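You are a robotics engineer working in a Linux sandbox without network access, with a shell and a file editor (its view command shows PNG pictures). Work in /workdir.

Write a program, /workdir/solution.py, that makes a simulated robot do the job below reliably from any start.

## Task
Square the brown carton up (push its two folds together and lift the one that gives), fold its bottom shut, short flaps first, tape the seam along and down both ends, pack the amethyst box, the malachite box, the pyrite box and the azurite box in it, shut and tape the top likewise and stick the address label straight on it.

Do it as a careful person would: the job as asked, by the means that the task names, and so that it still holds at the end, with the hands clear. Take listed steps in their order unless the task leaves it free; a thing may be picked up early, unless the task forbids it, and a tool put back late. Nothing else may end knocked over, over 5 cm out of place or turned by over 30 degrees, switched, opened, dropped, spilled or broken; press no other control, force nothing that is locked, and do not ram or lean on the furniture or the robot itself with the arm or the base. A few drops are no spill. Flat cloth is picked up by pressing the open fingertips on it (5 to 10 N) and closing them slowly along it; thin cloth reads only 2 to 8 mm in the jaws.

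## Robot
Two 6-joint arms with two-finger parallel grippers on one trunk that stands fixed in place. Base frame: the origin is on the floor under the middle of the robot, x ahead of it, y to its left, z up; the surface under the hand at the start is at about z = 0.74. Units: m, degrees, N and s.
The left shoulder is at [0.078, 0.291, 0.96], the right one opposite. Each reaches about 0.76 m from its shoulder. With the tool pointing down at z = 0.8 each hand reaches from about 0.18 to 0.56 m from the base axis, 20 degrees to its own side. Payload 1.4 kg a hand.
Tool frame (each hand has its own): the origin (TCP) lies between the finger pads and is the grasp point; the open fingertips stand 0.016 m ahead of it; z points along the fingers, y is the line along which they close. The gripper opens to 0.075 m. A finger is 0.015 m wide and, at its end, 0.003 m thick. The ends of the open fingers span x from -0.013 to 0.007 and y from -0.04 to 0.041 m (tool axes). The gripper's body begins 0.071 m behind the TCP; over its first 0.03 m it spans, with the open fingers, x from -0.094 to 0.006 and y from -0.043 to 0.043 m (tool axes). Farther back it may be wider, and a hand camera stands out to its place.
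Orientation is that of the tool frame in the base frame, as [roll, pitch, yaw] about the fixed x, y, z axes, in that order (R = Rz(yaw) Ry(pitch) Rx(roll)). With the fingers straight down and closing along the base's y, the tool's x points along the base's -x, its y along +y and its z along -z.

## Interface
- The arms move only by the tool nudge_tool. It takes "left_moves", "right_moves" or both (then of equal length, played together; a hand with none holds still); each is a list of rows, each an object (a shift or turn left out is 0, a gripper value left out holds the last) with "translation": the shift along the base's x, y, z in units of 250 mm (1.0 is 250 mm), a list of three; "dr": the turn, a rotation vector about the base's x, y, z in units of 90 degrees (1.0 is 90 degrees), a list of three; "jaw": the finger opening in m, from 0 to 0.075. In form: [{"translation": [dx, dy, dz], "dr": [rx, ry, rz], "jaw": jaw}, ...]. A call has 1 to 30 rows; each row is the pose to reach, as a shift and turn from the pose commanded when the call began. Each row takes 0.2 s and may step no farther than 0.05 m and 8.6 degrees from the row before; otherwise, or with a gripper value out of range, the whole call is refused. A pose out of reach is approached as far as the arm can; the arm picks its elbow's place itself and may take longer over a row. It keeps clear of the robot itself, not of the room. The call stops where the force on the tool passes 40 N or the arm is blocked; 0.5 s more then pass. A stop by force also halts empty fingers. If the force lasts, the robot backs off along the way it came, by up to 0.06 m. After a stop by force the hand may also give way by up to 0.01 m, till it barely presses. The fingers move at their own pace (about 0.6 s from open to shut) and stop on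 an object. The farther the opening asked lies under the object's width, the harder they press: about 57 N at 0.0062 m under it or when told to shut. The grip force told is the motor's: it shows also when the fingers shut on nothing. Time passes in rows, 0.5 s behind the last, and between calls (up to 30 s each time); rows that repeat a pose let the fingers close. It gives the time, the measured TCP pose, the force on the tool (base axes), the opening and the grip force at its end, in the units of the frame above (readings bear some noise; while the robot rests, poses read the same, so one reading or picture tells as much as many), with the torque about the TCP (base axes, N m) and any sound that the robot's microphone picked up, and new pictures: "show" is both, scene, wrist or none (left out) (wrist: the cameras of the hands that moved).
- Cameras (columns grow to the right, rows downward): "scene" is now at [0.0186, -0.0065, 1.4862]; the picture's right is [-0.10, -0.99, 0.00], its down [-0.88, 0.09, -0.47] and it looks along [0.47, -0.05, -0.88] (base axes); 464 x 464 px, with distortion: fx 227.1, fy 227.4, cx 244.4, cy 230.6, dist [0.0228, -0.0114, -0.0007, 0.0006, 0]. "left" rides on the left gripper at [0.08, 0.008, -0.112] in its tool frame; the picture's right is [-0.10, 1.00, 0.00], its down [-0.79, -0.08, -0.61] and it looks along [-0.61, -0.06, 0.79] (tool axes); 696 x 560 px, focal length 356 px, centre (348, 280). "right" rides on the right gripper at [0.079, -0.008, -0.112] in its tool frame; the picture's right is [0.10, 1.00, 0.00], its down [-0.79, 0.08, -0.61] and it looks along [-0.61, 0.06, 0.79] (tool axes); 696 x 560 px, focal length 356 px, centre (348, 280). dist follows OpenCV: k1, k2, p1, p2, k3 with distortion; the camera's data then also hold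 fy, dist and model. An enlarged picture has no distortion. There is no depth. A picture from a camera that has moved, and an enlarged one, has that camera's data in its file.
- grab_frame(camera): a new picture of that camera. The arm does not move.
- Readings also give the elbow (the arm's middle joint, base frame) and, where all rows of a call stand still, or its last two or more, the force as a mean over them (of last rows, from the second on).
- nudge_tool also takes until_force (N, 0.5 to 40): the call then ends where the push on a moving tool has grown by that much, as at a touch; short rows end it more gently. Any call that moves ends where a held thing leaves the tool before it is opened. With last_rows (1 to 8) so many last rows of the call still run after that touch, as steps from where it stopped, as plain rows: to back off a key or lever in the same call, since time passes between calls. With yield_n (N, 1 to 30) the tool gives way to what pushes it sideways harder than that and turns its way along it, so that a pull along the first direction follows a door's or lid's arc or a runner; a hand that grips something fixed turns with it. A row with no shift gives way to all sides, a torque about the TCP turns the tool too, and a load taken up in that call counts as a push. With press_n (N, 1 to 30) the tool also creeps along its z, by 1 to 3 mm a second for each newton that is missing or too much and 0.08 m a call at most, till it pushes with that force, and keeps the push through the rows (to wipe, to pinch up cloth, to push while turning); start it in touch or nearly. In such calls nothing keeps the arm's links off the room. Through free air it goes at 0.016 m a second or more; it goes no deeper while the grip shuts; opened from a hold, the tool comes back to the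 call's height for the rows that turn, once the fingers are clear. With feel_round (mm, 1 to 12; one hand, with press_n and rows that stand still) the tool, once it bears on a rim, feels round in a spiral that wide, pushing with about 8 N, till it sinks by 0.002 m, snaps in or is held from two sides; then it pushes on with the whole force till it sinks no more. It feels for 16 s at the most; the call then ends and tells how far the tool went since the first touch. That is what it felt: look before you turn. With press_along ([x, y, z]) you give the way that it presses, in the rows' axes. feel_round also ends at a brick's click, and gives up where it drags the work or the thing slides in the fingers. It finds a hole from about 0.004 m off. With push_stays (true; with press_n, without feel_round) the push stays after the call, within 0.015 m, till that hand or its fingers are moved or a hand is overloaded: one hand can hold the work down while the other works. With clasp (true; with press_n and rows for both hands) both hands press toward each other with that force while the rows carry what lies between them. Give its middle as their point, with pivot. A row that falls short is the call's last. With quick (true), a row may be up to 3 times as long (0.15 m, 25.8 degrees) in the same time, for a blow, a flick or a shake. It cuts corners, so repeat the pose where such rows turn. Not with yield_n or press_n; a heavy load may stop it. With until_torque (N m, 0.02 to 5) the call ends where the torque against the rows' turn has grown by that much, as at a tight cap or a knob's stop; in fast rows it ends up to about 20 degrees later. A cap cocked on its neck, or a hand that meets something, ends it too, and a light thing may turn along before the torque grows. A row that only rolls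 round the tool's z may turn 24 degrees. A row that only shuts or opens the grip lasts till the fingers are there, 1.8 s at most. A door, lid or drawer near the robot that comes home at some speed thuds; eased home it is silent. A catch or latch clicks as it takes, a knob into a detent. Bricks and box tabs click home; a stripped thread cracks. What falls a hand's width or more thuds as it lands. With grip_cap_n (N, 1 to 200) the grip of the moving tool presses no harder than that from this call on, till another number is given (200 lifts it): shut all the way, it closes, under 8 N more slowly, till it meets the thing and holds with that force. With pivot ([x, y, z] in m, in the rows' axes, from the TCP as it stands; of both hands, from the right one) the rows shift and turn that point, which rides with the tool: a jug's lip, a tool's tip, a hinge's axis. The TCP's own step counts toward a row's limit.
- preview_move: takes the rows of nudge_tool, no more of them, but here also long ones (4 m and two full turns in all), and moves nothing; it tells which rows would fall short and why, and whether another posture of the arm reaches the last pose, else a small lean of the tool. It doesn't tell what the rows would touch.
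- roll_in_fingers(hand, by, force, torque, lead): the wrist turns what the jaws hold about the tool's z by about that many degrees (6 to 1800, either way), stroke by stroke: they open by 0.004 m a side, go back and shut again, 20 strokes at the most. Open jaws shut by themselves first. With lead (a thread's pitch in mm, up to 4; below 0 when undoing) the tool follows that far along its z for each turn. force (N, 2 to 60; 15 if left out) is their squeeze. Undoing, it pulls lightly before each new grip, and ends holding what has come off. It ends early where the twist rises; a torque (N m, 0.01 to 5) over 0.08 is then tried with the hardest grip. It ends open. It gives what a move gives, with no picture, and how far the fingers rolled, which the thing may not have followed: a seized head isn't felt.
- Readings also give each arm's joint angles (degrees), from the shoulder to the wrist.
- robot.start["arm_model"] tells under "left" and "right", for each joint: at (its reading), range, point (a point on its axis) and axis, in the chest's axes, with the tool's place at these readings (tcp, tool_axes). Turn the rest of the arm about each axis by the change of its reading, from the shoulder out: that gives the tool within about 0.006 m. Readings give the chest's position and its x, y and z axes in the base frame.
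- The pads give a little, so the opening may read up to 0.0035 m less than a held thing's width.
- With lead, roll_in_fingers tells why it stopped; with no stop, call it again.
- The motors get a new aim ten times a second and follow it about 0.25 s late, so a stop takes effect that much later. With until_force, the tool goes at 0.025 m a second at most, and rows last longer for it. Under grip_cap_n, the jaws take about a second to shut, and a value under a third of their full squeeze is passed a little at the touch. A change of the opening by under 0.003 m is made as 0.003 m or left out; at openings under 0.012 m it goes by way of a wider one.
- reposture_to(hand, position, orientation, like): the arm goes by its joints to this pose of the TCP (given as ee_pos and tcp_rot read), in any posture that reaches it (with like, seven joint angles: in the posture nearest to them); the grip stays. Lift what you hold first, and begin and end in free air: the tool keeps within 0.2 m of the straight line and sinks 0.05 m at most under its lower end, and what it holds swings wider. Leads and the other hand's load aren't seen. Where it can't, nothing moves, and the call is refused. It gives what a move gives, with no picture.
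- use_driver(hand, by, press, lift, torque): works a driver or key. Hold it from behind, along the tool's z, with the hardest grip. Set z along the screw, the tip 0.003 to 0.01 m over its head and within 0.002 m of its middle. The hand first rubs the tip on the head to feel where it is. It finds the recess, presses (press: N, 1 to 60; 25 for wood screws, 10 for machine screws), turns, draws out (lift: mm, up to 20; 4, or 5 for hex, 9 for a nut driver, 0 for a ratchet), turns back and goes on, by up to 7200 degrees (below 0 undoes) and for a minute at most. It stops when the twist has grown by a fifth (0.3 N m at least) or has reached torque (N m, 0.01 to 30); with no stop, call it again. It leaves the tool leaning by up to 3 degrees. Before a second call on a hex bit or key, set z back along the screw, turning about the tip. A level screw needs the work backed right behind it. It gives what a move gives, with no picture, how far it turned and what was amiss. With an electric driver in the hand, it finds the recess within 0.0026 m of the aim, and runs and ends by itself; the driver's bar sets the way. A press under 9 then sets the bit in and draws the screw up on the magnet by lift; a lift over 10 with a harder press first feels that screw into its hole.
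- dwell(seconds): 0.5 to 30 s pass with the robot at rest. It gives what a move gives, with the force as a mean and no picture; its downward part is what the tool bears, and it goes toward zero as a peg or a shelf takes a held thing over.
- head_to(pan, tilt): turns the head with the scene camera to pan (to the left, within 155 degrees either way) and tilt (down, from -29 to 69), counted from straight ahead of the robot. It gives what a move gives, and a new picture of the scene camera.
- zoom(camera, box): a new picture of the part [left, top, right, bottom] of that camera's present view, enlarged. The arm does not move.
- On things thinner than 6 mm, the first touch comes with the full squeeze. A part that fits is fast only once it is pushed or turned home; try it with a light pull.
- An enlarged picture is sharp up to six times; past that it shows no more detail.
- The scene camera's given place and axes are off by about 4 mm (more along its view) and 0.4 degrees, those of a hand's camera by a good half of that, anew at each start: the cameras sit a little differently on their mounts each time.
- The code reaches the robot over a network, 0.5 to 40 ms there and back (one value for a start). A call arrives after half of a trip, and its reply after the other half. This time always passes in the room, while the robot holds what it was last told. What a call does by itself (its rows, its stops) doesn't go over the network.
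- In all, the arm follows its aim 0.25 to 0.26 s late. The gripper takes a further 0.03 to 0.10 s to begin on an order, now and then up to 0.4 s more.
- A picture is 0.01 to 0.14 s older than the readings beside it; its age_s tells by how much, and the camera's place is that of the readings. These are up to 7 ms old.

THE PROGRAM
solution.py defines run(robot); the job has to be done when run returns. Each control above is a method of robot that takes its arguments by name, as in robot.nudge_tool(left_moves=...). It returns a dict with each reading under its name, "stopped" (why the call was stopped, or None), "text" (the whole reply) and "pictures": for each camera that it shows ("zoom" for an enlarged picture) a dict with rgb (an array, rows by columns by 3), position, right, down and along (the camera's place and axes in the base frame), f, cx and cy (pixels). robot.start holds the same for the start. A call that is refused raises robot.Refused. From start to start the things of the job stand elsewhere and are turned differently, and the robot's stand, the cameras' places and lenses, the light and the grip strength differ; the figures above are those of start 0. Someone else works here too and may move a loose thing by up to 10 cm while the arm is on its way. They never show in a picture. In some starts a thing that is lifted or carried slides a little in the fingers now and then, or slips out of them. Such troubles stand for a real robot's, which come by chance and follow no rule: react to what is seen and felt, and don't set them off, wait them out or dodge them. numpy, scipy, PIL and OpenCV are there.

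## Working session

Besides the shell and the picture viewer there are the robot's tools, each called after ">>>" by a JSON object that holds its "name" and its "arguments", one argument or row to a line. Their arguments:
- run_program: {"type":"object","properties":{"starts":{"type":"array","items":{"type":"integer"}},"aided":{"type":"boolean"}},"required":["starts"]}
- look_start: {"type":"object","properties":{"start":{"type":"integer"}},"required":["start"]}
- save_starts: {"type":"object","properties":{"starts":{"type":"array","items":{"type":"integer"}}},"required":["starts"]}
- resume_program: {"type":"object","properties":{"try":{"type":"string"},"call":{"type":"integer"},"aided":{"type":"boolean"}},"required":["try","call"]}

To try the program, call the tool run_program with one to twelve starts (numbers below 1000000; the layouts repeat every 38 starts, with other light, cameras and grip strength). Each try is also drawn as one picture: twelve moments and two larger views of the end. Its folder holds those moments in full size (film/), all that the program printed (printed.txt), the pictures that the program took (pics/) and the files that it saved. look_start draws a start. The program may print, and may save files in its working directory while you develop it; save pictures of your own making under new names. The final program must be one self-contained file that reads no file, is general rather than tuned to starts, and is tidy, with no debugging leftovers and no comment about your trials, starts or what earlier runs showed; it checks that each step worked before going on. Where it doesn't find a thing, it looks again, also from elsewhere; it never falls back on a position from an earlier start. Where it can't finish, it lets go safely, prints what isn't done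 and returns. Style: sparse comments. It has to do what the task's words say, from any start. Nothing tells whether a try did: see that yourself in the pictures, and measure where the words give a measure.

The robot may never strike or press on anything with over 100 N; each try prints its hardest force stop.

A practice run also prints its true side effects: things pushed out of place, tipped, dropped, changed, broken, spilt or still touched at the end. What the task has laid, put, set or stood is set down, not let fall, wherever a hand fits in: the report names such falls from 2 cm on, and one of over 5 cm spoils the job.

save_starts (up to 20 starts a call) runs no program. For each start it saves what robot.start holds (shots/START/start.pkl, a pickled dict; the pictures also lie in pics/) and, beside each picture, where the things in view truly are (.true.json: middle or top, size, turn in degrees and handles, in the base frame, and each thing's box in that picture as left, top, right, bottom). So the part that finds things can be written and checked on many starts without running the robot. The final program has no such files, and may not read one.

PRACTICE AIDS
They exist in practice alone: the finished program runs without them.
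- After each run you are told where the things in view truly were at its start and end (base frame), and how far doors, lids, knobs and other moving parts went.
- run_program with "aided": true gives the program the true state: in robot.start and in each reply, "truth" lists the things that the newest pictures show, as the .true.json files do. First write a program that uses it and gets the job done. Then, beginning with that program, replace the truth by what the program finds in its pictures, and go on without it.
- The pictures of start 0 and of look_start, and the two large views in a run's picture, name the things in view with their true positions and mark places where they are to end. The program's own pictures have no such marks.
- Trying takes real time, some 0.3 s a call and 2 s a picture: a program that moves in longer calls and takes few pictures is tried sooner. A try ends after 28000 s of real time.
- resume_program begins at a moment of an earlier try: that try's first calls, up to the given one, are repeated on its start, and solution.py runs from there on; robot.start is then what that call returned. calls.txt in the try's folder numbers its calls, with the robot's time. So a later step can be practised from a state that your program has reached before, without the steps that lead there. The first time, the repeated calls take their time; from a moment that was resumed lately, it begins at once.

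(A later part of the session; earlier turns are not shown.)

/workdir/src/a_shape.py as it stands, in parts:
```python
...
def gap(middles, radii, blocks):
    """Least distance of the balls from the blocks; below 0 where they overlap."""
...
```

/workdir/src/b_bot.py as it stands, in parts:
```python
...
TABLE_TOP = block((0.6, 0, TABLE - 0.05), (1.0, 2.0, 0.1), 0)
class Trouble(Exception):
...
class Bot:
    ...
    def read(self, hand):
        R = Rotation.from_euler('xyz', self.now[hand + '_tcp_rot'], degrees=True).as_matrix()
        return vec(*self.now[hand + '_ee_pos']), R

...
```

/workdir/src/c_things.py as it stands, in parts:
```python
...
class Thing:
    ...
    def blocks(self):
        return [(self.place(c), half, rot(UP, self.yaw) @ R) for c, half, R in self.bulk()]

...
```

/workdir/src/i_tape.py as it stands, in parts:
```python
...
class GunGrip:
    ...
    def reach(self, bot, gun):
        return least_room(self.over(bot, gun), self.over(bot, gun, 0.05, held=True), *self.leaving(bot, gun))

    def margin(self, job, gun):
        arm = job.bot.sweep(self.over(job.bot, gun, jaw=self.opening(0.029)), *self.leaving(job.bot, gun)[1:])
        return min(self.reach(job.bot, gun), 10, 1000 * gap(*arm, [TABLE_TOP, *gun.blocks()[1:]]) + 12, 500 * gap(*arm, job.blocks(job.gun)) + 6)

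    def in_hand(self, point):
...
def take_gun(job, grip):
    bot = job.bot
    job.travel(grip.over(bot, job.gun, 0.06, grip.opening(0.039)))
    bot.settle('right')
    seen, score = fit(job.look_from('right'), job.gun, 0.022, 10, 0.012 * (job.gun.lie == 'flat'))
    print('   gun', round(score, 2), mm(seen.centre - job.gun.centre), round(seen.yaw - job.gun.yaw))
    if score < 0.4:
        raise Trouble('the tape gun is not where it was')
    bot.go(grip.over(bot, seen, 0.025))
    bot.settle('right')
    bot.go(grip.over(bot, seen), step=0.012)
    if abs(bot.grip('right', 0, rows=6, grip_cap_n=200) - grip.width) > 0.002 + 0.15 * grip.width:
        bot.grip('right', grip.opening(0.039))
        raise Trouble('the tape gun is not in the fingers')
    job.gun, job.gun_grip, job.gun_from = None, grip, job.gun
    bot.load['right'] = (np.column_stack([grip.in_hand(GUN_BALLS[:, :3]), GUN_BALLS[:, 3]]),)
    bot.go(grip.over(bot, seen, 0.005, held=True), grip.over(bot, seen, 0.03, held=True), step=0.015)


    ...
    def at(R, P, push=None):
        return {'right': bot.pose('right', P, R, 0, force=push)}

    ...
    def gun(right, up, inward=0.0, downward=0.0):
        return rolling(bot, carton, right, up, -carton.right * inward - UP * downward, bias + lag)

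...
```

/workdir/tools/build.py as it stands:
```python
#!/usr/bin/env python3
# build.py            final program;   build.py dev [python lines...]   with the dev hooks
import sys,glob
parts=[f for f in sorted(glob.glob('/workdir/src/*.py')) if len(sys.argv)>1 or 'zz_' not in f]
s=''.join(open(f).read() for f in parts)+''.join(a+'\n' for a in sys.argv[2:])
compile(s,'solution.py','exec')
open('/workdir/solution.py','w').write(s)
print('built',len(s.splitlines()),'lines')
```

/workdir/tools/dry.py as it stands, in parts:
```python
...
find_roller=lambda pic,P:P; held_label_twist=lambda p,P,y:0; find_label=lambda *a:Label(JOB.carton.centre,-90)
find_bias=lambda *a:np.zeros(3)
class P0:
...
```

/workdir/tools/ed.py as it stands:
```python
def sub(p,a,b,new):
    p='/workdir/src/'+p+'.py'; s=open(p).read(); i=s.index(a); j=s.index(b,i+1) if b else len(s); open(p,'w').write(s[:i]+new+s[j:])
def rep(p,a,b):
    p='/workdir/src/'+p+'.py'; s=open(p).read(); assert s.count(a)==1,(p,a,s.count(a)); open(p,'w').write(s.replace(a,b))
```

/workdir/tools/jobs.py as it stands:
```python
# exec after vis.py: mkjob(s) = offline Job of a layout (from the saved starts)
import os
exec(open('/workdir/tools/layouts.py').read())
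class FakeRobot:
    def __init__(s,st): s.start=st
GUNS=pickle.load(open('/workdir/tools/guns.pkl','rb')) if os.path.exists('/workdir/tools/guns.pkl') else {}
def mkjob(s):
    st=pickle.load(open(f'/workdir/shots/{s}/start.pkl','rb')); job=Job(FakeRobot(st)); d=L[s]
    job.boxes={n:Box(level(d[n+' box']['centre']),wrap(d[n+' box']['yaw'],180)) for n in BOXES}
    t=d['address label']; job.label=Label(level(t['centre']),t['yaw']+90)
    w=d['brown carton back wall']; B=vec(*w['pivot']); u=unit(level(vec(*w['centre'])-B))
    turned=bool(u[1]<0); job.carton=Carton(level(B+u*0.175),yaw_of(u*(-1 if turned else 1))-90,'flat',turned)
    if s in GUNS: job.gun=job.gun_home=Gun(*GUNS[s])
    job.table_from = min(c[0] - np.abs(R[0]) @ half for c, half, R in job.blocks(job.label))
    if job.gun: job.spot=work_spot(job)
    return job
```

```bash
cd /workdir && python3 - <<'E'
exec(open('tools/ed.py').read())
rep('i_tape',"    if score < 0.4:\n        raise Trouble('the tape gun is not where","    if score < (0.4 if seen.lie == 'flat' else 0.3):\n        raise Trouble('the tape gun is not where")
rep('i_tape',"""        return min(self.reach(job.bot, gun), 10, 1000 * gap(*arm, [TABLE_TOP, *gun.blocks()[1:]]) + 12, 500 * gap(*arm, job.blocks(job.gun)) + 6)
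""","""        close = [TABLE_TOP] + (gun.blocks()[1:] if self.at[0] < 0 else [])
        return min(self.reach(job.bot, gun), 10, 1000 * gap(*arm, close) + 12, 500 * gap(*arm, job.blocks(job.gun)) + 6)
""")
E
(timeout 500 python3 tools/dry.py 23 31 35 36 > /tmp/d0.txt 2>&1 & timeout 500 python3 tools/dry.py 8 16 27 37 > /tmp/d1.txt 2>&1; wait); cat /tmp/d0.txt /tmp/d1.txt | cut -c1-170; cat tools/ov.sh
```

```text
Traceback (most recent call last):
  File "/workdir/tools/dry.py", line 67, in <module>
    for s in map(int,args or range(38)): main(s%38,s)
                                         ~~~~^^^^^^^^
  File "/workdir/tools/dry.py", line 64, in main
    try: step(job)
         ~~~~^^^^^
  File "<string>", line 2356, in stick_label
  File "<string>", line 2304, in take_label
  File "<string>", line 731, in fit_tilted
  File "<string>", line 695, in outline
AttributeError: 'NoneType' object has no attribute 'shows'
Traceback (most recent call last):
  File "/workdir/tools/dry.py", line 67, in <module>
    for s in map(int,args or range(38)): main(s%38,s)
                                         ~~~~^^^^^^^^
  File "/workdir/tools/dry.py", line 64, in main
    try: step(job)
         ~~~~^^^^^
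  File "<string>", line 2356, in stick_label
  File "<string>", line 2304, in take_label
  File "<string>", line 731, in fit_tilted
  File "<string>", line 695, in outline
AttributeError: 'NoneType' object has no attribute 'shows'
#!/bin/bash
# ov.sh RUN : troubles per start
for d in /workdir/runs/$1_start*; do echo "#### ${d##*/}"; grep -E "^==|TROUBLE|FAILED|^end|!!|Traceback|Error|^[a-z]" $d/log.txt | awk '/^==/{h=$2" "$3" "$4;next}{if(h!=""){print "  ["h"]";h=""} print}' | cut -c1-170; done
```

```bash
cd /workdir && cat src/j_label.py
```

```text
# ------------------------------------------------------------------- label

NEARING = ((-0.035, 0.03, 0.03), (-0.03, 0.015, 0.03), (-0.018, 0.01, 0.03), (0.016, -0.008, 0.03))
PEELING = ((0.012, 0.002), (0, 0.007), (-0.02, 0.012), (-0.045, 0.03), (-0.075, 0.06), (-0.095, 0.1))
LAYING = ((0.02, 0.085), (0.022, 0.07), (0.012, 0.05), (0.004, 0.03), (0, 0.012), (0, 0.006))


def pinching(bot, P, yaw, flip, jaw):
    """The left hand slanting down to P with one finger over the other; flip tells which."""
    return {'left': bot.pose('left', P, frame(heading(yaw) * cos(36) - UP * sin(36), -UP * flip), jaw, vec(-0.003, 0, 0.016))}


def at_label(bot, label, flip, inward, up=0.0, jaw=None):
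    return pinching(bot, label.place((inward - LABEL[0] / 2, 0, LABEL_Z + up)), label.yaw, flip, jaw)


def label_place(job, carton, right=0.0, up=0.0):
    """A point over the label's place, between the seam and the carton's front wall."""
    return carton.at(right, 0.02 * job.label_side, up + 0.002)


def laying(job, carton, flip, right, up, jaw=None, twist=0.0):
    return pinching(job.bot, label_place(job, carton, right - 0.04, up), carton.yaw - 90 - twist, flip, jaw)


def pressing(job, carton, right, up, force=0.0):
    return {'right': job.bot.pose('right', label_place(job, carton, right, up), down(carton.yaw / 2, 10, 25), 0, force=-UP * force)}


def plan_label(job):
    """Where the carton should stand, and the flip of the hand, so that the label can be both taken and laid."""
    bot, others = job.bot, job.blocks(job.carton) + job.gun_home.blocks()
    taking = {flip: [at_label(bot, job.label, flip, *where)['left'] for where in NEARING + PEELING] for flip in (1, -1)}
    reach = {flip: min(room('left', pose) for pose in poses) for flip, poses in taking.items()}
    swept = {flip: bot.sweep(*({'left': pose} for pose in poses)) for flip, poses in taking.items()}

    def margin(carton, flip):
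        least = min(reach[flip], 1000 * gap(*swept[flip], carton.blocks()) - 6)
        if least < -8:
            return least
        goals = [laying(job, carton, flip, *where, twist=twist) for where in (LAYING[0], (-0.08, 0.06)) for twist in (-5, 5)]
        least = min(least, least_room(*goals, pressing(job, carton, 0.035, 0.035), pressing(job, carton, -0.04, 0.035)))
        if carton is job.carton or least < 0:
            return least
        clasp = Clasp(carton.middle, carton.yaw, best_pitch(bot, job.carton, carton))
        return min(least, clasp.reach(bot), 1000 * gap(*bot.sweep(clasp.goal(bot, out=0.03)), others),
                   1000 * gap(level(carton.centre, 0.78)[None], 0.13, others))
    places = [replace(job.carton, centre=job.spot + vec(x, y, 0), yaw=yaw) for x in np.arange(-0.03, 0.1, 0.03)
              for y in np.arange(0, -0.14, -0.025) for yaw in (0, 20, 30) if job.spot[0] + x > job.table_from + 0.08]
    places.sort(key=lambda carton: apart(carton.centre, job.spot) + carton.yaw / 600)
    rated = []
    for plan in itertools.product([job.carton, *places], (1, -1)):
        rated.append((margin(*plan), plan))
        if rated[-1][0] >= min(7, max(reach.values())):
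            break
    return max(rated, key=lambda r: r[0])[1]


def take_label(job):
    bot = job.bot

    def at(label, *where):
        return at_label(bot, label, job.label_flip, *where)
    for _ in range(3):
        job.park()
        job.label = job.find('label', find_label, job.label, 0.35)
        there, job.label_flip = plan_label(job)
        print('   plan', mm(there.centre), round(there.yaw), job.label_flip)
        if there is not job.carton:
            job.spot = level(there.centre)
            straighten(job, there.yaw, 5)
            job.park()
        job.travel(at(job.label, *NEARING[0]))
        bot.go(at(job.label, *NEARING[1]))
        bot.settle('left')
        seen, score = fit(job.look_from('left'), job.label, 0.018, 10, 0.014)
        print('   label', round(score, 2), mm(seen.centre - job.label.centre), round(seen.yaw - job.label.yaw))
        if score > 0.5:
            break
    else:
        raise Trouble('the label does not stay put')
    bot.go(at(seen, *NEARING[2]))
    bot.settle('left')
    pic = job.look_from('left')
    first = seen
    seen = fit_tilted(pic, fit(pic, seen, 0.008, 4, 0.008)[0], vec(-LABEL[0] / 2, 0, LABEL_Z))
    print('   label', mm((seen.centre - first.centre) @ rot(UP, seen.yaw)), round(seen.yaw - first.yaw))
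    inward, up, jaw = NEARING[3]
    for less in (0, 0.008):
        bot.go(at(seen, inward - less, up + less / 2, jaw), step=0.008, hold=1)
        bot.settle('left')
        if bot.grip('left', 0, rows=6, grip_cap_n=200) < 0.003:
            break
        bot.grip('left', jaw)
    else:
        raise Trouble('the fingers catch on the feeder')
    job.label_state = 'held'
    bot.go(*[at(seen, *where) for where in PEELING], step=0.01)


def check_label_is_off(job):
    label = find_label([job.look(level(job.label.centre, LABEL_Z), 0.3)])
    if label is not None and not label.differs(job.label, 0.03, 15):
        job.label_state = 'on its feeder'
        raise Trouble('the label did not come off its feeder')


def lay_label(job):
    """Lays it along the seam; the right hand presses it on before the left lets go."""
    bot, twist = job.bot, 0.0

    def lay(right, up, jaw=None):
        return laying(job, job.carton, job.label_flip, right, up, jaw, twist)
    job.travel(lay(0.02, 0.09), pace=0.025)
    bot.settle('left')
    check_label_is_off(job)
    job.see_carton()
    job.travel(lay(*LAYING[0]))
    bot.settle('left')
    # With the other flip the gripper hides the label.
    if job.label_flip > 0:
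        twist = np.clip(held_label_twist(job.look(job.carton.at(0, 0, 0.05), 0.3), bot.point('left'), job.carton.yaw - 90), -5, 5)
    print('   twist', round(twist, 1))
    bot.go(*[lay(*where) for where in LAYING[1:]], step=0.008)
    job.label_state = 'laid'
    press_label(job, 0.035)
    bot.go(lay(0, 0.008, 0.01), hold=3)
    bot.go(lay(-0.04, 0.012), step=0.006)
    bot.go(lay(-0.08, 0.06))


def press_label(job, right):
    job.bot.go({'right': job.bot.shifted('right', UP * 0.05)})
    job.travel(pressing(job, job.carton, right, 0.035))
    job.bot.go(pressing(job, job.carton, right, 0.004), pressing(job, job.carton, right, 0, 5), step=0.012)


def stick_label(job):
    if job.label_state == 'on its feeder':
        take_label(job)
    if job.label_state == 'held':
        lay_label(job)
    job.park('left')
    for right in (0, -0.04):
        press_label(job, right)
    job.bot.go({'right': job.bot.shifted('right', UP * 0.07)})
    job.park()
    check_label_is_off(job)
    label = find_label([job.see_carton()], job.carton.hinge + 0.003)
    print('   stuck', label and (mm(label.centre - job.carton.centre), round(label.yaw - job.carton.yaw)))
    if label is None or apart(label.centre, label_place(job, job.carton)) > 0.035 or abs(wrap(label.yaw - job.carton.yaw + 90, 180)) > 10:
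        raise Trouble('the label is not straight on the carton')
```

```bash
cd /workdir && sed -i 's/^find_bias=lambda/fit_tilted=lambda pic,t,*a:t\nfind_bias=lambda/' tools/dry.py && (timeout 550 python3 tools/dry.py 23 31 35 36 28 32 > /tmp/d0.txt 2>&1 & timeout 550 python3 tools/dry.py 8 16 27 37 19 13 > /tmp/d1.txt 2>&1; wait); cat /tmp/d0.txt /tmp/d1.txt | cut -c1-150
```

```text
23 gun [ 389. -395.    6.] edge 0.2 spot [ 0.37 -0.07] 31s
31 gun [ 470 -350   20] edge 0.25 spot [ 0.37 -0.07] 31s
35 gun [ 563. -374.   30.] edge 0.25 spot [ 0.37 -0.07] 19s
36 gun [ 558. -503.  -12.] edge 0.25 spot [ 0.37 -0.07] 19s
28 gun [ 571. -437.   23.] edge 0.25 spot [ 0.37 -0.07] 19s
32 gun [ 571. -472.    5.] edge 0.3 spot [ 0.38 -0.07] 30s
8 gun [ 571 -428   32] edge 0.3 spot [ 0.39 -0.07] 32s
16 gun [ 360 -540    0] edge 0.2 spot [ 0.37 -0.08] 32s
27 gun [ 470 -440   11] edge 0.25 spot [ 0.37 -0.07] 31s
37 gun [ 412. -518.  -14.] edge 0.25 spot [ 0.37 -0.07] 31s
19 gun [ 450 -550   20] edge 0.2 spot [ 0.37 -0.1 ] 31s
   moves gun first Gun(centre=array([ 0.44, -0.53,  0.  ]), yaw=42, lie='flat')
13 gun [ 350. -525.   34.] edge 0.2 spot [ 0.37 -0.11] 31s
```

```bash
cd /workdir && python3 tools/build.py dev "DROPS=2; CHANCE=0.2" && rm -rf old/src6 && cp -r src old/src6
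```

```text
built 2588 lines
```

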